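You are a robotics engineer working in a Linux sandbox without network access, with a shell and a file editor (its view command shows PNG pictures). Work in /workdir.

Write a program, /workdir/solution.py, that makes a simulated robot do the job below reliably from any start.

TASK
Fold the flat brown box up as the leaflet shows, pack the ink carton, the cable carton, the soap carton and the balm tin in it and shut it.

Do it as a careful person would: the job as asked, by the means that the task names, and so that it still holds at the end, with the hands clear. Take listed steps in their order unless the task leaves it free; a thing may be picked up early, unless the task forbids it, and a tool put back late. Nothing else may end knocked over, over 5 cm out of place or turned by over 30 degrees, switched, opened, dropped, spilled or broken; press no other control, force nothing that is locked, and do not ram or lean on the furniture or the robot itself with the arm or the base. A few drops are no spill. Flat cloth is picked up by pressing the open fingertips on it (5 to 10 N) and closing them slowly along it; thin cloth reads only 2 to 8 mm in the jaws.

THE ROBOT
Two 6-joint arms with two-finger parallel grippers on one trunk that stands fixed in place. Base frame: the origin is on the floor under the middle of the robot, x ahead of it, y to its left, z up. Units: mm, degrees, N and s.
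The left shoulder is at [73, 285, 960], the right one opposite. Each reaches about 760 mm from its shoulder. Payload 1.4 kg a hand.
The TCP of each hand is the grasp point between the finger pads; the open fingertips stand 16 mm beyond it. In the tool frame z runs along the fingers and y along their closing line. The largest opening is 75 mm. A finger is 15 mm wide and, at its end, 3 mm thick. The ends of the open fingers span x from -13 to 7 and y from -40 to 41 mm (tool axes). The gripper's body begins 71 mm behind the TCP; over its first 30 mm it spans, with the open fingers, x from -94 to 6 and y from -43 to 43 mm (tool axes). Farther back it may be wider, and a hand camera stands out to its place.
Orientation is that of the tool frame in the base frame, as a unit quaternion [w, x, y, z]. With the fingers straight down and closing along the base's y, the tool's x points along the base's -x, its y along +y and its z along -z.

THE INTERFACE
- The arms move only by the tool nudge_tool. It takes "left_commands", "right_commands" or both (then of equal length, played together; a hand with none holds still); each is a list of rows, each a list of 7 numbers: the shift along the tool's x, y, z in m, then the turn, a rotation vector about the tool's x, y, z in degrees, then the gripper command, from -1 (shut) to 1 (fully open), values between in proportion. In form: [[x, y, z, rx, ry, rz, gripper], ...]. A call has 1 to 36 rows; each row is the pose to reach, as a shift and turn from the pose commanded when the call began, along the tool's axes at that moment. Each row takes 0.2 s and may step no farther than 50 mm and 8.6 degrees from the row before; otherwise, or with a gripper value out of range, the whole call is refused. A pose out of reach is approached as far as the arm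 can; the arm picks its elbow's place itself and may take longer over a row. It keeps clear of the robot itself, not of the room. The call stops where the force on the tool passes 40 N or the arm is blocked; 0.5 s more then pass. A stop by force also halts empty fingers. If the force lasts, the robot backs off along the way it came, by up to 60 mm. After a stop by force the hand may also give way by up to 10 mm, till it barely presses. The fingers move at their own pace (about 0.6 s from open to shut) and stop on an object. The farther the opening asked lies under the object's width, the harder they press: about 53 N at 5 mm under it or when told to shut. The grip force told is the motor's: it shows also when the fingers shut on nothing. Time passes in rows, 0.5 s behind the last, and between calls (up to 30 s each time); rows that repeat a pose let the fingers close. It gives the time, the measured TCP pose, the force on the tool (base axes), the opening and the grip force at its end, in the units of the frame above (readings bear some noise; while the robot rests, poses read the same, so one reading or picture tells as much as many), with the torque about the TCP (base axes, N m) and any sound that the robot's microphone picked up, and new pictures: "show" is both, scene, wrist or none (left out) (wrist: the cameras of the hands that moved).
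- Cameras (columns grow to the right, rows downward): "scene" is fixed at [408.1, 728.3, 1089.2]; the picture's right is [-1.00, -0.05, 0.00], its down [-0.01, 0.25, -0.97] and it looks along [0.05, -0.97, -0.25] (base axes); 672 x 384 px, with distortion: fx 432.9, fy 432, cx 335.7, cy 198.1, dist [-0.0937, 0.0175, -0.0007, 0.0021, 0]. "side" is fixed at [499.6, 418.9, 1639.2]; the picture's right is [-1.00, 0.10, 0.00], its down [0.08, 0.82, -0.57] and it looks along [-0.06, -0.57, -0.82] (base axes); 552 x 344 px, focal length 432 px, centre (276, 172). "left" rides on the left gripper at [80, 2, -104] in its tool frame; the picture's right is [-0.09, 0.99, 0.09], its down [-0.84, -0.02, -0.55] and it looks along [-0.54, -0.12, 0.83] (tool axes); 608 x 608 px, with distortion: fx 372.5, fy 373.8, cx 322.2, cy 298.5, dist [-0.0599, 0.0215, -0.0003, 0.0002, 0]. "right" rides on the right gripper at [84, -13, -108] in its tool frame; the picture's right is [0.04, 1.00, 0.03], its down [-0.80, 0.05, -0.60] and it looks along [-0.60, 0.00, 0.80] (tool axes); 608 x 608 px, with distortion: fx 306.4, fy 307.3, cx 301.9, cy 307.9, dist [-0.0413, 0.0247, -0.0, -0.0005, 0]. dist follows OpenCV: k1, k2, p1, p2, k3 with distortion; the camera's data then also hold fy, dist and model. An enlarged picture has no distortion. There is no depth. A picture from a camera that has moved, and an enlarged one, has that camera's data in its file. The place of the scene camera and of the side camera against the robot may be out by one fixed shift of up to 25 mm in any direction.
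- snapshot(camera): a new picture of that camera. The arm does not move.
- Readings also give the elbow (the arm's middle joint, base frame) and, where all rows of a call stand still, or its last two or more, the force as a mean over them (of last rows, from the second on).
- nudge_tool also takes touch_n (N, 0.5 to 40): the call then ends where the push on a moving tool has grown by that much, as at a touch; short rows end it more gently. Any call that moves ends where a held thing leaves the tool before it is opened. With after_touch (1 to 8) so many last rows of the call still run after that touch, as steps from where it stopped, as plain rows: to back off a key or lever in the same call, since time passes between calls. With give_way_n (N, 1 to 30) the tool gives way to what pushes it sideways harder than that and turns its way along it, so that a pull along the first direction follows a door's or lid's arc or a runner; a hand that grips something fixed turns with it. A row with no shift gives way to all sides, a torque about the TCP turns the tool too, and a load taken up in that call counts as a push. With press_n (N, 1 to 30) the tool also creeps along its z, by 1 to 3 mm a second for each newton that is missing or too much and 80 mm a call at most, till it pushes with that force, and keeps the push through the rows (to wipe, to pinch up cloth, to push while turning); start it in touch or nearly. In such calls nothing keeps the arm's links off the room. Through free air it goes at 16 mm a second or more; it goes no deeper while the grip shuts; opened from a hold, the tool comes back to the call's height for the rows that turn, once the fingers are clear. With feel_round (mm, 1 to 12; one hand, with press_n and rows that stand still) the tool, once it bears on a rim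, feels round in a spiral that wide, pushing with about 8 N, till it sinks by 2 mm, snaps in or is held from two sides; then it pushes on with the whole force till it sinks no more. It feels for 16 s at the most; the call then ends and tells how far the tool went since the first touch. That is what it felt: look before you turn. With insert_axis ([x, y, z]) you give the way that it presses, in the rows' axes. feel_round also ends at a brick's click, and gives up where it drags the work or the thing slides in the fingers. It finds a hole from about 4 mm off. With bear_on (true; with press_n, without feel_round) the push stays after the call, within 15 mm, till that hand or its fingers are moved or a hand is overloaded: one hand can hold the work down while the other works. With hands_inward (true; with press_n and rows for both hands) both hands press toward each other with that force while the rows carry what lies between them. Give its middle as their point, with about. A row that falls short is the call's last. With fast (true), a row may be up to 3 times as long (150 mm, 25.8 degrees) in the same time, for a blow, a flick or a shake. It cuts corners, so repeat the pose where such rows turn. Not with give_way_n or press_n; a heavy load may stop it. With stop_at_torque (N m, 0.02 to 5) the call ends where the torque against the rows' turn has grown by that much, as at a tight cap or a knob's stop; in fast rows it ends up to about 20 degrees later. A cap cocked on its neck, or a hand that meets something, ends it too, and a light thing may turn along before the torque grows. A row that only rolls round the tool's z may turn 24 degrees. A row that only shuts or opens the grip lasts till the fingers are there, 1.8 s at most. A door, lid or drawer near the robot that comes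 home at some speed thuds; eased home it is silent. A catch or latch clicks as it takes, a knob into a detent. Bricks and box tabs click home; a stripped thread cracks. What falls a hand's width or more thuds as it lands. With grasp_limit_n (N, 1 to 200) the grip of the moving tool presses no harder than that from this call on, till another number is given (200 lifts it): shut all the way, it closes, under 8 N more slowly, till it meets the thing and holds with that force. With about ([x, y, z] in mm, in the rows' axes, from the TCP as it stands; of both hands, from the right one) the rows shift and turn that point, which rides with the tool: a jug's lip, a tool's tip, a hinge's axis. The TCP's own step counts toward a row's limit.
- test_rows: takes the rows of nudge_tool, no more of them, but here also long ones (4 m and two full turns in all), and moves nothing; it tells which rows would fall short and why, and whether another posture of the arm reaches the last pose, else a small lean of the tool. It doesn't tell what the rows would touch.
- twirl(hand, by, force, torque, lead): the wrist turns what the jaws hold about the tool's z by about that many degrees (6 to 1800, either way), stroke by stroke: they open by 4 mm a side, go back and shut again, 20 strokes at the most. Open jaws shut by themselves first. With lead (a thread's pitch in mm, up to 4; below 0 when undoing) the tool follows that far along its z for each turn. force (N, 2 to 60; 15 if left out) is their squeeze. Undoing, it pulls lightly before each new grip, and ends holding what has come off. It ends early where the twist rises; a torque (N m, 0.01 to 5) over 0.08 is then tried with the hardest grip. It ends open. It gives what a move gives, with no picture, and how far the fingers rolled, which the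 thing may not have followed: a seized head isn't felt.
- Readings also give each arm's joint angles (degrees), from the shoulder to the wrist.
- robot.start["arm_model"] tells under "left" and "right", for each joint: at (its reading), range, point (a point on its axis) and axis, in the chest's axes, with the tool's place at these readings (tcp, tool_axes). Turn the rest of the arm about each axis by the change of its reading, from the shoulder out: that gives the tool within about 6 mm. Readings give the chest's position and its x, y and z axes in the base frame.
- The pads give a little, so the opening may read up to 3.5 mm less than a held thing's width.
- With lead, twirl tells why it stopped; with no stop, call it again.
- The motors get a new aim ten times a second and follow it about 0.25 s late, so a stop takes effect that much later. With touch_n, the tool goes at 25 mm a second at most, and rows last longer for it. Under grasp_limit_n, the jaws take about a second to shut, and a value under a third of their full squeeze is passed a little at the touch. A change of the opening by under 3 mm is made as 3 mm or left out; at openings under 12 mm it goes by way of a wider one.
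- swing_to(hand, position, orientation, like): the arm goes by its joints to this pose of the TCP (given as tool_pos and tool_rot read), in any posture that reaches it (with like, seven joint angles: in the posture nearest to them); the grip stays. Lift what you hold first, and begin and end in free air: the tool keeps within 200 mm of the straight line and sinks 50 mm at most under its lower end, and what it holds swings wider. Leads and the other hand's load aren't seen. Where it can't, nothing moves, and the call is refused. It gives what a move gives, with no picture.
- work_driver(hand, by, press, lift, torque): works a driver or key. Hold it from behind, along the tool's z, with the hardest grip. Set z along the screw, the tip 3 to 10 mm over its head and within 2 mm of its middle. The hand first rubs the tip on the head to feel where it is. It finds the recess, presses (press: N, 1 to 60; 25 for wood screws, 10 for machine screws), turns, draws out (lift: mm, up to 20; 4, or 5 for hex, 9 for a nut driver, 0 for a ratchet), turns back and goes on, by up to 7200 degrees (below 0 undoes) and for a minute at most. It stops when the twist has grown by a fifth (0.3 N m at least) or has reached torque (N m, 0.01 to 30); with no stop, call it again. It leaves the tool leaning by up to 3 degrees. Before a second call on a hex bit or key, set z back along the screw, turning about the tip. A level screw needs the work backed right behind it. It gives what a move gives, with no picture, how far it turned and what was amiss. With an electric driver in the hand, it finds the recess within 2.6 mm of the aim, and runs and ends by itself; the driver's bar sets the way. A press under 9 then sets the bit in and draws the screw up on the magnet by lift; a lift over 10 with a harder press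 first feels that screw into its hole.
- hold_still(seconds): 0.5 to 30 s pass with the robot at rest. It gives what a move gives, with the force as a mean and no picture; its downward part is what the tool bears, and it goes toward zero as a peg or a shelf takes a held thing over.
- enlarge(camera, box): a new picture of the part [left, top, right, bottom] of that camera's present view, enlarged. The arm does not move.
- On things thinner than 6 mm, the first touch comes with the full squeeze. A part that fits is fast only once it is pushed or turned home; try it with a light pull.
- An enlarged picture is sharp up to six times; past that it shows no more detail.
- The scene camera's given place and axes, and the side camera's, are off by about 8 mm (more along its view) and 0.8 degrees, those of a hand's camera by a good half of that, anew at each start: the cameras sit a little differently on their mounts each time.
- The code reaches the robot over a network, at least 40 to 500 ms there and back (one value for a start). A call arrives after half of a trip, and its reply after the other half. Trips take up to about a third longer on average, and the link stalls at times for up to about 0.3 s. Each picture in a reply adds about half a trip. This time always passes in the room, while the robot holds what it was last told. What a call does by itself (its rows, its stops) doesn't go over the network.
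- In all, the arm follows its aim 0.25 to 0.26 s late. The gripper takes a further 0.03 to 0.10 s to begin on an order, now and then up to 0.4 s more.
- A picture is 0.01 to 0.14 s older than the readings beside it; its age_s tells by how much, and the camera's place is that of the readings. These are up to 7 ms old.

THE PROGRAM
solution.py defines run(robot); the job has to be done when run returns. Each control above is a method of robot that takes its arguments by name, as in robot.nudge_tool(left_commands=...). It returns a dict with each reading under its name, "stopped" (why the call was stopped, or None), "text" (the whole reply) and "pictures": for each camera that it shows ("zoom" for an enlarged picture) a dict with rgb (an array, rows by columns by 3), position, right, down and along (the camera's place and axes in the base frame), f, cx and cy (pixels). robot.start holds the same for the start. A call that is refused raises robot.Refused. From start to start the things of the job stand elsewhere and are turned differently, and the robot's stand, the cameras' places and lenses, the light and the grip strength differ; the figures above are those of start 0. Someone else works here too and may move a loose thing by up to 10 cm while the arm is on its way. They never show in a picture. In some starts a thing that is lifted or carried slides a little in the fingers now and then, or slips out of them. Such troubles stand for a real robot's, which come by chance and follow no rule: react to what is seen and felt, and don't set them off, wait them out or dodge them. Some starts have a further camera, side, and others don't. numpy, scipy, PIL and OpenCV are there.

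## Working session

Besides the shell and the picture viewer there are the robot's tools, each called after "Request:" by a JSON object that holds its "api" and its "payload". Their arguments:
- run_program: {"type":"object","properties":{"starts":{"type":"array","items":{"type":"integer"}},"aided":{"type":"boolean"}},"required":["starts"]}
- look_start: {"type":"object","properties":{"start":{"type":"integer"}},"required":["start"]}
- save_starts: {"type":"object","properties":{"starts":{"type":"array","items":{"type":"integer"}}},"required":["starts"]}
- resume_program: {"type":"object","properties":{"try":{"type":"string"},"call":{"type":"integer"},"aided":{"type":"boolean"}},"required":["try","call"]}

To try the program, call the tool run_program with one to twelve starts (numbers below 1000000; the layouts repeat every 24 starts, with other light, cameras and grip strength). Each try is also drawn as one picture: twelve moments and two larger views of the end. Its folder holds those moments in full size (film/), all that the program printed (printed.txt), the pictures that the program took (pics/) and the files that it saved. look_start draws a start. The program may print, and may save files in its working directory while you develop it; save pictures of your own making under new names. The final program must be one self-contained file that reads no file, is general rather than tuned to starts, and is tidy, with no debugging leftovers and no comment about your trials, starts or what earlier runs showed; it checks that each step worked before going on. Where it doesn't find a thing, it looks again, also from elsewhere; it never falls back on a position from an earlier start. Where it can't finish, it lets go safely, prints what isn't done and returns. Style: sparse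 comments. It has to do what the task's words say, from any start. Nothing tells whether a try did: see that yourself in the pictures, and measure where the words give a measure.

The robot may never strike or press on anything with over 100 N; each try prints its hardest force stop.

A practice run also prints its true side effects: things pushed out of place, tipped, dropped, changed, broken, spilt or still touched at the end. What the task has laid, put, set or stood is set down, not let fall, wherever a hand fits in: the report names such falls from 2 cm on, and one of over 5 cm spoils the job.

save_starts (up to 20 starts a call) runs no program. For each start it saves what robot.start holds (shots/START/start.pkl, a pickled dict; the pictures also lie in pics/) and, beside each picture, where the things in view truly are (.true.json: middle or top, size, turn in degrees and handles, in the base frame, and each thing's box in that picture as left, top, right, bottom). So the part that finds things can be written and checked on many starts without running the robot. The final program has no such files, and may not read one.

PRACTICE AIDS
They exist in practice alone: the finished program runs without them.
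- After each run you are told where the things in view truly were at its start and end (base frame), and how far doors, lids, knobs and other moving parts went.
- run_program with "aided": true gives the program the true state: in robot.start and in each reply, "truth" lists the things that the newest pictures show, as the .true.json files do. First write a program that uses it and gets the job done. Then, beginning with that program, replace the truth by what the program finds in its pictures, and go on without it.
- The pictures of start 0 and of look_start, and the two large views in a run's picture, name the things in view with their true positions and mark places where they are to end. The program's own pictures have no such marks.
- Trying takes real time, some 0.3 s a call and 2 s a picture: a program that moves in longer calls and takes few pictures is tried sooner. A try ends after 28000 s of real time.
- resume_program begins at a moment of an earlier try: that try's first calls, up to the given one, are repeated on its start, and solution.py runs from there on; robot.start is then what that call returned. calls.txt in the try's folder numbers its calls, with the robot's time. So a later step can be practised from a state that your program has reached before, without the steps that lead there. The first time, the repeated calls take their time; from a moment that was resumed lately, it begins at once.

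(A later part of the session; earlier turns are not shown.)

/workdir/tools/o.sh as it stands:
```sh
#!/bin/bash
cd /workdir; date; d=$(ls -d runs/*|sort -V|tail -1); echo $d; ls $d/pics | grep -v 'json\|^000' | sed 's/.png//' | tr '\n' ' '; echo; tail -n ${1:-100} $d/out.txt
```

```bash
/workdir/tools/o.sh
```

```text
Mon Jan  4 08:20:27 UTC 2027
runs/010_start19

1 1 known/swing l [-270.5    2.2  241.9] d [-67.5  96.8  47.1] F [-1 -2 -2] g 75.0 | 431 29 742 -87 0 
2 2 known/swing r [327.3 -28.6 233. ] d [241.3 135.2  39.2] F [0 7 3] g 75.0 | 431 29 742 -87 0 
at [ 0.07  0.2   0.   -0.73 -0.64  0.76] [-0.6  -4.03  0.15] [0.8 0.7 3.3] [-0.12, 0.02, -0.01]
(20, array([1., 0., 0.])) [-0.05  0.33 -0.34  0.81 -0.53 -0.39] [2.65 0.38 1.69] [-7.2 -3.9  1.1] [0.03, -0.06, -0.1]
(20, array([-1., -0., -0.])) [ 0.07 -0.33  0.02 -0.39  0.13  0.58] [-1.96 -1.86 -2.87] [ 6.   3.5 -2.9] [-0.05, 0.08, 0.07]
(20, array([0., 1., 0.])) [-0.01  0.32 -0.34  0.78  0.26  0.22] [1.08 1.72 1.84] [-6.5 -5.2  1.1] [0.04, -0.05, 0.12]
(20, array([-0., -1., -0.])) [-0.04 -0.35  0.14 -0.55 -0.58 -0.77] [-1.16 -1.95 -2.78] [ 5.8  4.6 -2.6] [-0.09, 0.05, -0.08]
(20, array([0., 0., 1.])) [-0.01 -0.17 -0.42  0.74 -0.43 -0.69] [ 0.88 -0.42 -2.61] [ 0.9  1.3 -4.9] [-0.01, -0.09, -0.05]
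(20, array([-0., -0., -1.])) [ 0.01  0.34 -0.1  -0.4  -0.51 -0.75] [-0.2  -1.62  1.48] [-0.7  1.1  3.7] [-0.1, 0.05, -0.14]
(100, array([1., 0., 0.])) [ 0.09  0.14 -0.09  0.54 -0.41 -0.51] [ 2.97 -0.22  1.2 ] [-7.8 -3.7  0.5] [0.01, -0.08, -0.12]
(100, array([-1., -0., -0.])) [ 0.09 -0.37  0.36 -0.84  0.35  0.56] [-2.13 -1.33 -1.97] [ 7.   4.5 -1.6] [-0.04, 0.06, 0.09]
(100, array([0., 1., 0.])) [ 0.04  0.29 -0.05  0.51  0.37  0.6 ] [1.65 1.75 2.75] [-6.1 -5.1  0.8] [0.08, -0.07, 0.08]
(100, array([-0., -1., -0.])) [-0.04 -0.49  0.37 -0.75 -0.47 -0.56] [-1.11 -1.64 -2.88] [ 6.1  4.3 -1.8] [-0.09, 0.05, -0.05]
(100, array([0., 0., 1.])) [-0.09 -0.47 -0.04  0.5  -0.45 -0.52] [ 1.13  0.24 -3.2 ] [ 0.2 -0.6 -4.3] [0.04, -0.1, -0.05]
(100, array([-0., -0., -1.])) [-0.14  0.34  0.23 -0.9  -0.57 -0.65] [-0.84 -0.87  2.4 ] [-0.1  0.6  2.2] [-0.08, 0.08, -0.1]
wait [-0.13  0.35  0.17 -0.68 -0.5  -0.54] [-0.41 -0.52  2.49] [-0.3  1.1  3.6] [-0.08, 0.08, -0.1]
small [-0.05  0.26  0.   -0.42 -0.46 -0.47] [-0.31 -1.11  1.29] [-1.9  0.4  1.9] [-0.06, 0.05, -0.13]
small [-0.04  0.17 -0.19 -0.14 -0.46 -0.47] [-0.51 -1.31 -0.01] [-1.7  0.3  0.7] [-0.07, -0.04, -0.06]
small [-0.01 -0.02 -0.2   0.06 -0.47 -0.55] [-0.11 -1.31 -1.21] [-3.  -0.6 -1.3] [0.0, -0.02, -0.07]
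small [-0.05 -0.18 -0.26  0.27 -0.46 -0.48] [-0.21 -1.01 -2.41] [-0.6  0.1 -2.9] [-0.03, -0.01, -0.08]
small [ 0.06 -0.33 -0.09  0.47 -0.28 -0.41] [ 1.31 -0.51 -2.43] [-0.9 -0.3 -3.7] [-0.01, -0.13, -0.1]
small [ 0.08 -0.2   0.03  0.21 -0.28 -0.39] [ 1.41 -0.6  -1.13] [-1.3  0.3 -2.4] [-0.02, -0.04, -0.09]
small [-0.07 -0.08  0.03 -0.05 -0.38 -0.52] [ 0.19 -0.27 -0.62] [2.3 1.  2. ] [-0.03, 0.0, -0.07]
small [-0.04  0.13 -0.11 -0.19 -0.46 -0.46] [-0.32 -1.21  0.09] [1.  1.3 1.5] [-0.04, 0.05, -0.1]
touch [-0.04  0.28  0.26 -0.88 -0.49 -0.45] [-0.03 -1.19  2.  ] [ 0.6 -0.2  4.2] [-0.08, 0.07, -0.08]
2 [-0.06  0.54  0.3   0.65  0.25 -0.59] [-2.12 -0.83 -1.51] [-4.3 -3.4  8.2] [-0.06, 0.04, -0.05]
4 [ 0.01  1.01  0.61  1.63  0.92 -0.74] [-3.32 -1.1  -2.9 ] [-4.6 -4.  16.4] [-0.06, 0.03, -0.02]
6 [ 0.08  1.55  0.5   3.13  1.46 -0.85] [-4.76 -2.07 -5.1 ] [-0.7 -3.3 25.6] [-0.21, 0.19, -0.01]
8 [ 0.13  1.72  0.69  3.96  2.05 -1.09] [-8.2  -3.78 -9.46] [-0.6 -5.3 27.9] [-0.08, 0.1, -0.04]
10 [ 0.3   2.05  0.86  4.95  2.75 -1.25] [-10.38  -5.38 -12.43] [-4.5 -4.5 34.5] [-0.08, 0.0, -0.07]
6 [ 0.31  1.44  0.83  2.83  2.   -0.87] [-4.16 -1.73 -4.51] [-3.2 -4.5 24.4] [-0.1, 0.08, -0.09]
2 [ 0.12  0.58  0.09  0.92  0.92 -0.57] [-2.69 -0.43 -1.43] [-3.7 -3.6  8. ] [0.05, 0.03, 0.02]
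0 [ 0.05  0.02  0.01 -0.4   0.4  -0.34] [-1.86  0.14 -0.03] [-2.5 -3.7  1.5] [0.05, 0.07, -0.01]
wait [ 0.06  0.    0.04 -0.41  0.41 -0.34] [-1.76  0.14 -0.03] [-1.5 -3.1  1.8] [0.05, 0.07, -0.01]
```

```bash
cd /workdir && ls && cat src/a_math.py src/b_arm.py
```

```text
pics
runs
shots
solution.py
src
start0
tools
"""Folds a flat mailer box, packs four small goods into it and shuts it."""
import itertools

import cv2
import numpy as np
from scipy.ndimage import gaussian_filter1d
from scipy.optimize import least_squares
from scipy.spatial.transform import Rotation


class Failed(Exception):
    """A step did not work and cannot be put right."""


# ---------------------------------------------------------------- geometry

X, Y, Z = np.eye(3)
norm = np.linalg.norm


def vec(*values):
    return np.array(values, float)


def unit(v):
    return np.asarray(v, float) / norm(v)


def sin(degrees):
    return np.sin(np.radians(degrees))


def cos(degrees):
    return np.cos(np.radians(degrees))


def atan(y, x):
    return np.degrees(np.arctan2(y, x))


def wrap(degrees, period=360):
    return (degrees + period / 2) % period - period / 2


def turn(rotation_vector):
    return cv2.Rodrigues(np.radians(np.asarray(rotation_vector, float)))[0]


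def turn_vector(R):
    return np.degrees(Rotation.from_matrix(R).as_rotvec())


def aim(fingers, closing):
    """Tool axes with z along `fingers` and y as near to `closing` as can be."""
    z = unit(fingers)
    y = unit(closing - z * (z @ closing))
    return np.c_[np.cross(y, z), y, z]


# ---------------------------------------------------------------- arms

LOW = vec(-148, -88, 2, -88, 2, -118)
HIGH = vec(173, 118, 175, 88, 178, 118)
STIFFNESS = vec(80, 80, 80, 10, 10, 10)
STICTION = vec(0.15, 0.3, 0.25, 0.5, 0.5, 0.5)
PLAY = vec(0.14, 0.06, 0, 0, 0.04, 0.07)
TCP = vec(44, 0, 166.3)
TIP = vec(0, 0, 16)
OPEN = 75.0


def links(side, q):
    """Origin and axes of each link; the last is the TCP's."""
    p, R = vec(60, -300 * side, 960), turn(Z * side * q[0])
    out = [(p, R)]
    for shift, angle in (((20, 0, 0), q[1]), ((0, 0, 264), q[2]), ((-60, 0, 245), q[3])):
        p, R = p + R @ shift, R @ turn(Y * angle)
        out.append((p, R))
    p, R = p + R[:, 2] * 74, R @ turn(X * side * (q[4] - 90))
    out.append((p, R))
    R = R @ turn(Z * side * q[5])
    return out + [(p + R @ TCP, R)]


def solve(side, p, R):
    """Joint angles for a TCP pose, or None where it is too far."""
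    wrist = p - R @ TCP - (60, -300 * side, 960)
    heading = atan(wrist[1], wrist[0])
    M = turn(-Z * heading) @ R
    lean = np.degrees(np.arcsin(np.clip(-M[1, 2], -1, 1)))
    pitch = atan(M[0, 2], M[2, 2]) % 360
    r, z = norm(wrist[:2]) - 20 - 74 * sin(pitch), wrist[2] - 74 * cos(pitch)
    fore = np.hypot(245, 60)
    c = (r * r + z * z - 264 ** 2 - fore ** 2) / (2 * 264 * fore)
    if abs(c) > 1:
        return None
    bend = np.degrees(np.arccos(c))
    shoulder = atan(r, z) - atan(fore * sin(bend), 264 + fore * cos(bend))
    elbow = bend + atan(60, 245)
    return vec(side * heading, shoulder, elbow, pitch - shoulder - elbow, 90 + side * lean,
               side * atan(M[1, 0], M[1, 1]))


def tip_jacobian(side, q):
    frames = links(side, q)
    tip = frames[5][0] + frames[5][1] @ TIP
    axes = [R[:, k] * s for (_, R), k, s in zip(frames, (2, 1, 1, 1, 0, 2), (side, 1, 1, 1, side, side))]
    points = [p for p, _ in frames[:5]] + [frames[4][0]]
    return np.cross(axes, tip - np.array(points)).T / 1000


class Pose:
    """Where the fingertips are to be, how wide open, and the force they are to push with."""

    def __init__(self, p, R, gap=0.0, push=(0, 0, 0)):
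        self.p, self.R, self.gap, self.push = vec(*p), R, gap, vec(*push)

    def but(self, shift=0, **changes):
        return Pose(**{**vars(self), "p": self.p + shift, **changes})

    def towards(self, other, t):
        return Pose(self.p + (other.p - self.p) * t, self.R @ turn(turn_vector(self.R.T @ other.R) * t),
                    self.gap + (other.gap - self.gap) * t, self.push + (other.push - self.push) * t)


class Arm:
    def __init__(self, name, side):
        self.name, self.side = name, side
        self.offsets, self.base, self.mount = np.zeros(6), np.zeros(3), np.zeros(6)
        self.lead, self.trim, self.slack = np.zeros(6), np.zeros(6), np.zeros(6)
        self.q = self.goal = self.commanded = None

    def read(self, reply):
        w, x, y, z = reply[self.name + "_tool_rot"]
        self.reading = vec(*reply[self.name + "_tool_pos"]), Rotation.from_quat([x, y, z, w]).as_matrix()
        q = np.delete(reply[self.name + "_joint angles"], 2)
        finer = solve(self.side, *self.reading)
        if finer is not None and abs(finer - q).max() < 1:
            q = finer
        if self.q is not None:
            self.slack = np.clip(self.slack + self.q - q, -PLAY, PLAY)
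        self.q = q
        self.gap = reply[self.name + "_finger_gap"]
        self.force = vec(*reply[self.name + "_wrist_force"])

    def pose_at(self, q, gap=0.0):
        p, R = links(self.side, q + self.offsets)[5]
        return Pose(p + R @ TIP + self.base, R, gap)

    @property
    def now(self):
        return self.pose_at(self.q + self.slack, self.gap)

    def joints(self, pose):
        q = solve(self.side, pose.p - pose.R @ TIP - self.base, pose.R)
        return None if q is None else q - self.offsets

    def margin(self, pose):
        """Degrees left to the nearest joint limit or to a stretched elbow."""
        q = self.joints(pose)
        return -99 if q is None else min((q - LOW).min(), (HIGH - q).min(), (q[2] - 22) / 2)

    def command_for(self, pose, before):
        """The TCP pose to ask for, so that the soft joints end at `pose` with its push."""
        q = self.joints(pose)
        self.lead = np.clip(self.lead + 1.5 * (q - self.joints(before)), -STICTION - PLAY, STICTION + PLAY)
        load = np.degrees(tip_jacobian(self.side, q).T @ pose.push / STIFFNESS)
        return links(self.side, np.clip(q + self.lead + self.trim + load, LOW + 0.7, HIGH - 0.7))[5]

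    def rows(self, poses):
        p0, R0 = self.commanded
        out = []
        for pose in poses:
            self.commanded = p, R = self.command_for(pose, self.goal)
            self.goal = pose
            grip = np.clip(pose.gap / OPEN * 2 - 1, -1, 1)
            out.append([float(v) for v in (*R0.T @ (p - p0) / 1000, *turn_vector(R0.T @ R), grip)])
        return out

    def resync(self):
        self.commanded = self.reading
        self.goal = self.pose_at(self.q, self.goal.gap if self.goal else self.gap)
        self.lead, self.trim = np.zeros(6), np.zeros(6)


class Body:
    """Both arms, moved through fingertip poses."""

    def __init__(self, robot):
        self.robot = robot
        self.arms = self.left, self.right = Arm("left", -1), Arm("right", 1)
        self.take(robot.start)
        for arm in self.arms:
            arm.resync()

    def take(self, reply):
        self.reply = reply
        for arm in self.arms:
            arm.read(reply)

    def move(self, paths, speed=150, ease=True, rest=0, **options):
        """Takes each arm through its poses in step; False if the robot cut the move short."""
        paths = {arm: [path] if isinstance(path, Pose) else list(path) for arm, path in paths.items()}
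        legs = max(map(len, paths.values()))
        paths = {arm: [arm.goal] + path + path[-1:] * (legs - len(path)) for arm, path in paths.items()}
        lengths = [max(self.row_count(path[i], path[i + 1], speed) for path in paths.values()) for i in range(legs)]
        marks = np.r_[0, np.cumsum(lengths)]
        tail = [t for t in (0.9, 0.35, 0.08) if ease and t < marks[-1] - 0.2] + [0]
        ticks = np.linspace(0, marks[-1] - tail[0], int(np.ceil(marks[-1] - tail[0])) + 1)[1:]
        ticks = np.interp(np.r_[ticks, marks[-1] - vec(*tail[1:], *[0] * rest)], marks, range(legs + 1))
        rows = {}
        for arm, path in paths.items():
            rows[arm] = [path[i].towards(path[i + 1], t - i) for t in ticks for i in [min(int(t), legs - 1)]]
            if min(map(arm.margin, rows[arm])) < min(0.5, arm.margin(arm.goal) - 1):
                raise Failed(f"the {arm.name} hand cannot reach {np.round(min(rows[arm], key=arm.margin).p)}")
        for first in range(0, len(ticks), 36):
            commands = {arm.name + "_commands": arm.rows(rows[arm][first:first + 36]) for arm in rows}
            self.take(self.robot.nudge_tool(**commands, **options))
            short = [arm for arm in rows if self.reply["stopped"] or f"{arm.name} hand out of reach" in self.reply["text"]]
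            for arm in short:
                arm.resync()
            if short:
                return False
        return True

    @staticmethod
    def row_count(a, b, speed):
        swing = norm(turn_vector(a.R.T @ b.R)) / min(6.5, 2 + speed / 20) + norm(b.push - a.push) / 3
        return max(norm(b.p - a.p) / (0.2 * speed), swing, abs(b.gap - a.gap) / min(25, 0.4 * speed), 1e-3)

    def settle(self, *arms, within=1.0):
        """Works off what friction has left between goal and pose."""
        for _ in range(3):
            late = [arm for arm in arms if norm(arm.now.p - arm.goal.p) > within]
            if not late:
                return
            for arm in late:
                error = arm.joints(arm.goal) - arm.q - arm.slack
                arm.lead = np.where(abs(error) > 0.08, np.sign(error) * (STICTION + PLAY), arm.lead)
            self.move({arm: arm.goal for arm in late})

    def swing(self, arm, pose):
        p, R = links(arm.side, arm.joints(pose))[5]
        x, y, z, w = Rotation.from_matrix(R).as_quat()
        self.take(self.robot.swing_to(hand=arm.name, position=p.tolist(), orientation=[w, x, y, z]))
        arm.resync()
        if not self.reply["stopped"]:
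            arm.commanded, arm.goal = (p, R), pose.but(gap=arm.goal.gap)
```

```bash
cd /workdir && cat src/cal.py src/dbg.py src/e4.py src/e5.py; cat tools/fit0.py; ls runs* shots | head -60
```

```text
CAL={19: {'left': [0.1, 0.21, 0.39, -3.88, 2.12, -1.91, -14.84, -6.03, 4.16, 3.34, -0.48, -4.74, -0.39, 0.12, 0.07], 'right': [0.51, 0.22, -0.22, 2.76, 1.27, 0.34, 10.58, -0.92, -2.73, 4.9, 0.57, -6.96, 0.33, -0.26, -0.01]}, 7: {'left': [-0.66, 0.42, 0.01, -1.13, -1.01, -2.23, -5.14, -1.33, 1.7, -8.08, 2.02, 1.76, 0.12, -0.46, -0.02], 'right': [-0.19, 0.09, 1.05, 2.26, -0.84, 4.81, 16.6, -4.54, 0.09, 0.52, 3.12, 0.25, 0.22, -0.18, -0.02]}}
# ---------------------------------------------------------------- DEBUG
import builtins, pickle, sys, traceback
np.set_printoptions(precision=1,suppress=True,linewidth=220)
def log(*a): builtins.print(*a,file=open('out.txt','a'))
SHORT={'left side':'SL','right side':'SR','left front ear':'eFL','right front ear':'eFR','left back ear':'eBL','right back ear':'eBR','front wall':'F','wall top':'T','inner wall':'I','back wall':'B','lid':'L','lid flap':'fl','left lid wing':'wL','right lid wing':'wR'}
class Spy:
    def __init__(s,r): s.r=r; s.start=r.start; s.Refused=r.Refused; s.n=0; s.T={}; s.body=None; s.quiet=False; s.upd(r.start); s.log=[]; s.fresh={}; s.state=None
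    def upd(s,r):
        s.fresh={t['name'].replace('flat brown box ',''):t for t in r.get('truth',[])}; s.T.update(s.fresh)
    def __getattr__(s,name):
        def f(**k):
            if s.state is not None: pickle.dump(s.state(),open(f'st_{s.n}.pkl','wb'))
            r=getattr(s.r,name)(**k); s.n+=1; s.upd(r)
            e={a:b for a,b in r.items() if a!='pictures'}; e['pictures']={a:{c:d for c,d in b.items() if c!='rgb'} for a,b in r.get('pictures',{}).items()}; e['n']=s.n
            st=[f.name for f in traceback.extract_stack() if f.filename.endswith('solution.py')]; tag='/'.join([x for x in st if x not in('run','f','move','main','<genexpr>')][-2:]); e['tag']=tag
            o=[]
            if 'left_tool_pos' in r and s.body:
                for a in s.body.arms:
                    a.read(r)
                    if a.name+'_commands' in k or k.get('hand')==a.name:
                        B=getattr(s,'frame',None); B=B() if callable(B) else B; R,p=(B.R,B.p) if B else (np.eye(3),0)
                        o+=[a.name[0],R.T@(a.now.p-p),'d',R.T@(a.now.p-a.goal.p),'F',np.round(R.T@a.force).astype(int),'g',a.gap]
                e['arms']={a.name:(a.now.p,a.now.R,a.gap) for a in s.body.arms}
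            b=s.fresh.get('flat brown box',{})
            if o and not s.quiet: log(s.n,int(r['t']),tag,*o,'|',*([*map(int,b['centre']),int(b['yaw']),b['tilt']] if b else []),' '.join(f"{SHORT[n]}{t['now']:.0f}" for n,t in sorted(s.fresh.items()) if n in SHORT and abs(t['now'])>1))
            for l in r['text'].split('\n'):
                if 'left_tool_pos' in r and not l.startswith(('t:','left_','right_','chest','left joints','right joints','stops so','picture')) and 'mean' not in l[:40]: log('   >',l[:200])
            pickle.dump(e,open('log.pkl','ab'))
            return r
        return f
class TrueFrame:
    def __init__(s,t): s.R=turn(Z*t['yaw']); s.p=np.array([*t['centre'][:2],t['foot_top_z'][0]],float)
    def pose(s,p,R,gap=0,push=(0,0,0),at=(0,0,0)):
        return Pose(s.p+s.R@(vec(*p)-R@vec(*at)),s.R@R,gap,s.R@vec(*push))
def known(robot):
    robot=Spy(robot); b=Body(robot); robot.body=b; F=robot.frame=TrueFrame(robot.T['flat brown box'])
    cal=CAL[19 if abs(F.p[0]-431)<2 else 7]
    for a in b.arms:
        x=vec(*cal[a.name]); a.offsets,a.base,a.mount=x[:6],x[6:9],x[9:]; a.resync(); b.swing(a,a.pose_at(vec(0,10,90,60,90,0)))
    return robot,b,F
D0=turn(Z*90)@np.diag([-1.,1,-1])
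def run(robot):
    robot,b,F=known(robot); a=b.right; c=robot.start['pictures']['side']
    p=vec(420,-40,880); v=unit(p-c['position']); log(v)
    for gap in (0,75):
      for axis in (0,1):
        best=[]
        for s in(1,-1):
            for t in range(0,360,5):
                z=turn(v*t)@unit(np.cross(v,X)); R=aim(z,v*s if axis else np.cross(z,v*s)); P=Pose(p+R@vec(20,0,60),R,gap); best.append((min(a.margin(P),15)-z[2],s,t,P))
        P=max(best)[3]; b.swing(a,P); b.move({a:P},rest=3); b.settle(a)
        for off,w in(((-10,0,-95),130),((-10,0,-35),50)):
            d=P.p+P.R@off-c['position']; k=c['f']/(d@c['along']); u=c['cx']+k*(d@c['right']); vv=c['cy']+k*(d@c['down']); w*=k
            robot.enlarge(camera='side',box=[int(u-w*1.6),int(vv-w),int(u+w*1.6),int(vv+w)])
    b.swing(a,a.pose_at(vec(0,10,90,60,90,0)))
    # lifts
    PL=turn(-Y*15)@turn(X*25)@D0; l=b.left
    b.move({l:[F.pose((-60,0,60),PL),F.pose((-60,0,15),PL)]}); b.move({l:[F.pose((-60,0,4),PL),F.pose((-60,0,4),PL,push=(0,0,-15))]},30)
    for lean,push in((15,4),(15,7),(30,5)):
        P=turn(Y*lean)@turn(X*20)@D0; at=(0,-37.5,0)
        b.move({a:[F.pose((150,0,70),P,75,at=at),F.pose((150,0,12),P,75,at=at)]}); b.settle(a)
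        b.move({a:[F.pose((150,0,1.5),P,75,at=at),F.pose((150,0,1.5),P,75,(0,0,-3),at=at)]},20)
        b.move({a:F.pose((146,0,1.5),P,75,(-push,0,-2),at=at)},10,show='wrist')
        for t in (8,20,45):
            b.move({a:F.pose((96.5+50*cos(t),0,50*sin(t)),P,75,(-push*(1-t/45),0,0),at=at)},15,show='wrist')
        if robot.T['right side']['now']>20: break
    P=turn(Y*25)@turn(X*20)@D0
    b.move({a:[F.pose((155,0,40),P,75,at=at),F.pose((155,0,70),P,75,at=at),F.pose((155,0,70),P),F.pose((152,0,10),P)]},60)
    for x in (110,100,92,85,75,65):
        b.move({a:F.pose((x,0,25),P)},40,show='scene'); b.move({a:F.pose((145,0,15),P)},60)
    for k in range(3):
        robot.hold_still(seconds=4); b.move({a:a.goal})
def run(robot):
    robot,b,F=known(robot); a=b.right; robot.quiet=True
    STICTION[:]=0; PLAY[:]=0
    np.set_printoptions(precision=2)
    def err(t): log(t,solve(1,*a.commanded)-a.q,a.now.p-a.goal.p,a.force,b.reply['right_torque'])
    P=turn(Y*15)@turn(X*20)@D0; G=F.pose((60,0,60),P)
    b.move({a:G}); err('at')
    for sp in (20,100):
        for d in (X,Y,Z):
            for s in(1,-1):
                b.move({a:a.goal.but(d*s*25)},sp); err((sp,d*s))
    robot.hold_still(seconds=5); err('wait')
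    for k in range(8):
        b.move({a:a.goal.but(Z*(1 if k<5 else -1)*1.5)},20); err('small')
    b.move({a:F.pose((60,0,15),P)}); b.move({a:F.pose((60,0,4),P)},20); err('touch')
    for f in (2,4,6,8,10,6,2,0):
        b.move({a:a.goal.but(push=-Z*f)},20); err(f)
    robot.hold_still(seconds=5); err('wait')
import sys; sys.path.insert(0,'/workdir/tools')
from vis import *
exec(open('/workdir/src/base0.py').read()); exec(open('/workdir/src/kin0.py').read()); print=builtins.print
from scipy.optimize import least_squares
from scipy.ndimage import map_coordinates, gaussian_filter1d
HALF=np.array([(0,-170.9),(36.5,-170.9),(39,-174),(68.5,-174),(71,-170.9),(90.7,-170.9),(93.5,-117.5),(97.3,-117.5),(97.3,-72),(96,-64),(99.5,-64),(99.5,-122.5),(134.5,-122.5),(144.5,-102.5),(144.5,-63.5),(146.5,-63.5),(146.5,63.5),(144.6,63.5),(144.6,102.3),(134.6,122.2),(99.7,122.2),(99.7,64),(96.4,64),(96.4,117.5),(93,117.5),(93,123.5),(104,128),(117,140),(128,157),(134.5,170),(134.5,218),(95,233.5),(93.2,240.5),(88,240.5),(76.2,281.5),(0,281.5)])
SLOT=np.array([(35,-57),(71.5,-57),(71.5,-61.7),(35,-61.7)])
def segs(H=HALF,S=SLOT):
    a=[(H[i],H[i+1]) for i in range(len(H)-1)]+[(S[i],S[(i+1)%4]) for i in range(4)]
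    return a+[(q*[-1,1],p*[-1,1]) for p,q in a]
def samples(sg,step=3):
    P=[];N=[];I=[]
    for i,(p,q) in enumerate(sg):
        L=np.linalg.norm(q-p); n=int(L/step)
        if L<4: continue
        for t in (np.arange(n)+.5)/n: P.append([*(p+(q-p)*t),3]); N.append([(q-p)[1]/L,-(q-p)[0]/L,0]); I.append((i,t))
    return np.array(P),np.array(N),np.array(I)
def moved(c,x):
    c=dict(c); R=Rot.from_rotvec(np.radians(x[3:])).as_matrix()
    for k in('right','down','along'): c[k]=R@c[k]
    c['position']=np.array(c['position'])+x[:3]; return c
def tobox(c,p,yaw):
    c=dict(c); R=rot('z',-yaw)
    for k in('right','down','along'): c[k]=R@c[k]
    c['position']=R@(np.array(c['position'])-p); return c
def feat(c):
    im=cv2.GaussianBlur(c['rgb'].astype('f4'),(0,0),.8)
    return im[...,0]-im[...,2],im.mean(2)
def match(c,ft,P,N,r):
    f,g=ft; u=proj(c,P); T=np.c_[-N[:,1],N[:,0],0*N[:,0]]; t=proj(c,P+T)-u; n=np.c_[t[:,1],-t[:,0]]; n/=np.linalg.norm(n,axis=1)[:,None]+1e-9
    n*=np.sign(((proj(c,P+N)-u)*n).sum(1))[:,None]
    d=(P-c['position']); ok=(u>4).all(1)&(u<np.array(f.shape[::-1])-4).all(1)&(d@c['along']>.55*np.linalg.norm(d,axis=1))
    s=np.arange(-r-4,r+4.1,1.); q=(u[:,None]+s[None,:,None]*n[:,None]).astype('f4')
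    pf=cv2.remap(f,q,None,cv2.INTER_LINEAR,borderMode=cv2.BORDER_REPLICATE)
    m=cv2.remap(c['mask'],q,None,cv2.INTER_NEAREST)>0 if 'mask' in c else np.zeros(pf.shape,bool)
    e=-gaussian_filter1d(pf,1.0,axis=1,order=1); e[m]=0; e[:,:3]=0; e[:,-3:]=0
    k=(e*np.exp(-.5*(s/r/1.2)**2)).argmax(1).clip(1,len(s)-2); i=np.arange(len(k)); a,b_,d=e[i,k-1],e[i,k],e[i,k+1]
    off=s[k]+np.clip(.5*(a-d)/(a-2*b_+d-1e-9),-1,1); ok&=(b_>2.0)&~m[:,len(s)//2]
    return u+off[:,None]*n,n,ok
def fit(c,P,N,rs=(40,25,12,6,3,3)):
    ft=feat(c); x=np.zeros(6)
    for r in rs:
        u,n,ok=match(moved(c,x),ft,P,N,r)
        fn=lambda x:np.r_[((proj(moved(c,x),P[ok])-u[ok])*n[ok]).sum(1),x[:3]/10,x[3:]/3]
        s=least_squares(fn,x,loss='cauchy',f_scale=r/5); x=s.x
    return x,(abs(s.fun[:-6])<1.5).sum(),ok.sum(),(u,n,ok)
def gmask(files):
    m=np.max([cv2.imread(f).max(2) for f in files],0); sd=np.std([cv2.GaussianBlur(cv2.imread(f).astype('f4'),(0,0),1.5)@[-1,0,1] for f in files],0)
    return cv2.dilate((sd<4).astype('u1'),np.ones((13,13),'u1'))
def draw(c,sg=None):
    im=c['rgb'][:,:,::-1].copy(); P,_,_=samples(sg or segs(),2)
    for u,p in zip(proj(c,P),P):
        d=p-c['position']
        if d@c['along']>.5*np.linalg.norm(d): cv2.circle(im,(int(round(u[0])),int(round(u[1]))),0,(0,255,0),-1)
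    return im
runs:
002_start0
003_start2
004_start2
005_start2
006_start19
007_start19
008_start19
008_start7
009_start19
010_start19

shots:
0
1
10
11
12
13
14
15
16
17
18
19
2
3
4
5
6
7
8
9
```

```bash
cd /workdir && ls runs/009_start19 runs/009_start19/film runs/009_start19/pics shots/19 shots/19/pics 2>/dev/null | head -90; cat runs/010_start19/out.txt; cat tools/o.sh tools/mont.py tools/vis.py tools/lg.py
```

```text
runs/009_start19:
calls.txt
film
film.png
log.pkl
out.txt
pics
printed.txt
solution.py

runs/009_start19/film:
00_0s.png
01_13s.png
02_24s.png
03_37s.png
04_50s.png
05_63s.png
06_78s.png
07_87s.png
08_96s.png
09_106s.png
10_119s.png
11_132s.png

runs/009_start19/pics:
000_left.json
000_left.png
000_right.json
000_right.png
000_scene.json
000_scene.png
000_side.json
000_side.png
008_zoom.json
008_zoom.png
009_zoom.json
009_zoom.png
014_zoom.json
014_zoom.png
015_zoom.json
015_zoom.png
021_zoom.json
021_zoom.png
022_zoom.json
022_zoom.png
029_zoom.json
029_zoom.png
030_zoom.json
030_zoom.png
041_right.json
041_right.png
043_right.json
043_right.png
044_right.json
044_right.png
045_right.json
045_right.png
053_right.json
053_right.png
054_right.json
054_right.png
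055_right.json
055_right.png
057_right.json
057_right.png
065_right.json
065_right.png
066_right.json
066_right.png
067_right.json
067_right.png
069_right.json
069_right.png
072_scene.json
072_scene.png
074_scene.json
074_scene.png
076_scene.json
076_scene.png
078_scene.json
078_scene.png
080_scene.json
080_scene.png
082_scene.json
082_scene.png

shots/19:
pics
start.pkl

1 1 known/swing l [-270.5    2.2  241.9] d [-67.5  96.8  47.1] F [-1 -2 -2] g 75.0 | 431 29 742 -87 0 
2 2 known/swing r [327.3 -28.6 233. ] d [241.3 135.2  39.2] F [0 7 3] g 75.0 | 431 29 742 -87 0 
at [ 0.07  0.2   0.   -0.73 -0.64  0.76] [-0.6  -4.03  0.15] [0.8 0.7 3.3] [-0.12, 0.02, -0.01]
(20, array([1., 0., 0.])) [-0.05  0.33 -0.34  0.81 -0.53 -0.39] [2.65 0.38 1.69] [-7.2 -3.9  1.1] [0.03, -0.06, -0.1]
(20, array([-1., -0., -0.])) [ 0.07 -0.33  0.02 -0.39  0.13  0.58] [-1.96 -1.86 -2.87] [ 6.   3.5 -2.9] [-0.05, 0.08, 0.07]
(20, array([0., 1., 0.])) [-0.01  0.32 -0.34  0.78  0.26  0.22] [1.08 1.72 1.84] [-6.5 -5.2  1.1] [0.04, -0.05, 0.12]
(20, array([-0., -1., -0.])) [-0.04 -0.35  0.14 -0.55 -0.58 -0.77] [-1.16 -1.95 -2.78] [ 5.8  4.6 -2.6] [-0.09, 0.05, -0.08]
(20, array([0., 0., 1.])) [-0.01 -0.17 -0.42  0.74 -0.43 -0.69] [ 0.88 -0.42 -2.61] [ 0.9  1.3 -4.9] [-0.01, -0.09, -0.05]
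(20, array([-0., -0., -1.])) [ 0.01  0.34 -0.1  -0.4  -0.51 -0.75] [-0.2  -1.62  1.48] [-0.7  1.1  3.7] [-0.1, 0.05, -0.14]
(100, array([1., 0., 0.])) [ 0.09  0.14 -0.09  0.54 -0.41 -0.51] [ 2.97 -0.22  1.2 ] [-7.8 -3.7  0.5] [0.01, -0.08, -0.12]
(100, array([-1., -0., -0.])) [ 0.09 -0.37  0.36 -0.84  0.35  0.56] [-2.13 -1.33 -1.97] [ 7.   4.5 -1.6] [-0.04, 0.06, 0.09]
(100, array([0., 1., 0.])) [ 0.04  0.29 -0.05  0.51  0.37  0.6 ] [1.65 1.75 2.75] [-6.1 -5.1  0.8] [0.08, -0.07, 0.08]
(100, array([-0., -1., -0.])) [-0.04 -0.49  0.37 -0.75 -0.47 -0.56] [-1.11 -1.64 -2.88] [ 6.1  4.3 -1.8] [-0.09, 0.05, -0.05]
(100, array([0., 0., 1.])) [-0.09 -0.47 -0.04  0.5  -0.45 -0.52] [ 1.13  0.24 -3.2 ] [ 0.2 -0.6 -4.3] [0.04, -0.1, -0.05]
(100, array([-0., -0., -1.])) [-0.14  0.34  0.23 -0.9  -0.57 -0.65] [-0.84 -0.87  2.4 ] [-0.1  0.6  2.2] [-0.08, 0.08, -0.1]
wait [-0.13  0.35  0.17 -0.68 -0.5  -0.54] [-0.41 -0.52  2.49] [-0.3  1.1  3.6] [-0.08, 0.08, -0.1]
small [-0.05  0.26  0.   -0.42 -0.46 -0.47] [-0.31 -1.11  1.29] [-1.9  0.4  1.9] [-0.06, 0.05, -0.13]
small [-0.04  0.17 -0.19 -0.14 -0.46 -0.47] [-0.51 -1.31 -0.01] [-1.7  0.3  0.7] [-0.07, -0.04, -0.06]
small [-0.01 -0.02 -0.2   0.06 -0.47 -0.55] [-0.11 -1.31 -1.21] [-3.  -0.6 -1.3] [0.0, -0.02, -0.07]
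small [-0.05 -0.18 -0.26  0.27 -0.46 -0.48] [-0.21 -1.01 -2.41] [-0.6  0.1 -2.9] [-0.03, -0.01, -0.08]
small [ 0.06 -0.33 -0.09  0.47 -0.28 -0.41] [ 1.31 -0.51 -2.43] [-0.9 -0.3 -3.7] [-0.01, -0.13, -0.1]
small [ 0.08 -0.2   0.03  0.21 -0.28 -0.39] [ 1.41 -0.6  -1.13] [-1.3  0.3 -2.4] [-0.02, -0.04, -0.09]
small [-0.07 -0.08  0.03 -0.05 -0.38 -0.52] [ 0.19 -0.27 -0.62] [2.3 1.  2. ] [-0.03, 0.0, -0.07]
small [-0.04  0.13 -0.11 -0.19 -0.46 -0.46] [-0.32 -1.21  0.09] [1.  1.3 1.5] [-0.04, 0.05, -0.1]
touch [-0.04  0.28  0.26 -0.88 -0.49 -0.45] [-0.03 -1.19  2.  ] [ 0.6 -0.2  4.2] [-0.08, 0.07, -0.08]
2 [-0.06  0.54  0.3   0.65  0.25 -0.59] [-2.12 -0.83 -1.51] [-4.3 -3.4  8.2] [-0.06, 0.04, -0.05]
4 [ 0.01  1.01  0.61  1.63  0.92 -0.74] [-3.32 -1.1  -2.9 ] [-4.6 -4.  16.4] [-0.06, 0.03, -0.02]
6 [ 0.08  1.55  0.5   3.13  1.46 -0.85] [-4.76 -2.07 -5.1 ] [-0.7 -3.3 25.6] [-0.21, 0.19, -0.01]
8 [ 0.13  1.72  0.69  3.96  2.05 -1.09] [-8.2  -3.78 -9.46] [-0.6 -5.3 27.9] [-0.08, 0.1, -0.04]
10 [ 0.3   2.05  0.86  4.95  2.75 -1.25] [-10.38  -5.38 -12.43] [-4.5 -4.5 34.5] [-0.08, 0.0, -0.07]
6 [ 0.31  1.44  0.83  2.83  2.   -0.87] [-4.16 -1.73 -4.51] [-3.2 -4.5 24.4] [-0.1, 0.08, -0.09]
2 [ 0.12  0.58  0.09  0.92  0.92 -0.57] [-2.69 -0.43 -1.43] [-3.7 -3.6  8. ] [0.05, 0.03, 0.02]
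0 [ 0.05  0.02  0.01 -0.4   0.4  -0.34] [-1.86  0.14 -0.03] [-2.5 -3.7  1.5] [0.05, 0.07, -0.01]
wait [ 0.06  0.    0.04 -0.41  0.41 -0.34] [-1.76  0.14 -0.03] [-1.5 -3.1  1.8] [0.05, 0.07, -0.01]
#!/bin/bash
cd /workdir; date; d=$(ls -d runs/*|sort -V|tail -1); echo $d; ls $d/pics | grep -v 'json\|^000' | sed 's/.png//' | tr '\n' ' '; echo; tail -n ${1:-100} $d/out.txt
import sys
from PIL import Image, ImageDraw
# usage: mont.py out cols width files...
out=sys.argv[1]; cols=int(sys.argv[2]); w=int(sys.argv[3]); fs=sys.argv[4:]
ims=[]
for f in fs:
    im=Image.open(f).convert('RGB'); im=im.resize((w,int(im.height*w/im.width)),Image.LANCZOS)
    ImageDraw.Draw(im).text((3,3),'/'.join(f.replace('/pics','').split('/')[-2:]),fill=(255,255,0)); ims.append(im)
rows=[ims[i:i+cols] for i in range(0,len(ims),cols)]
H=sum(max(i.height for i in r) for r in rows)
M=Image.new('RGB',(cols*w,H)); y=0
for r in rows:
    for k,i in enumerate(r): M.paste(i,(k*w,y))
    y+=max(i.height for i in r)
M.save(out)
import numpy as np, cv2, json, pickle, glob
from scipy.spatial.transform import Rotation as Rot
def load(f):
    c=json.load(open(f.replace('.png','.json'))); c['rgb']=cv2.imread(f)[:,:,::-1].copy(); return c
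def proj(c,P):
    R=np.array([c['right'],c['down'],c['along']]); q=(P-np.array(c['position']))@R.T
    z=np.maximum(q[...,2],1e-3); x=q[...,0]/z; y=q[...,1]/z; r2=x*x+y*y
    k1,k2,p1,p2,k3=c.get('dist',[0]*5); s=1+k1*r2+k2*r2*r2
    xd=x*s+2*p1*x*y+p2*(r2+2*x*x); yd=y*s+p1*(r2+2*y*y)+2*p2*x*y
    return np.stack([c['cx']+c['f']*xd,c['cy']+c.get('fy',c['f'])*yd],-1)
def rect(c,p,yaw,z,s=2,X=(-170,170),Y=(-200,300)):
    x,y=np.meshgrid(np.arange(X[0],X[1],1/s),np.arange(Y[1],Y[0],-1/s)); a=np.radians(yaw)
    P=np.stack([p[0]+x*np.cos(a)-y*np.sin(a),p[1]+x*np.sin(a)+y*np.cos(a),z+0*x],-1)
    return cv2.remap(c['rgb'],proj(c,P).astype('f4'),None,cv2.INTER_CUBIC)
import pickle
def readlog(run):
    L=[]; f=open(run+'/log.pkl','rb')
    while True:
        try: L.append(pickle.load(f))
        except EOFError: return L
```

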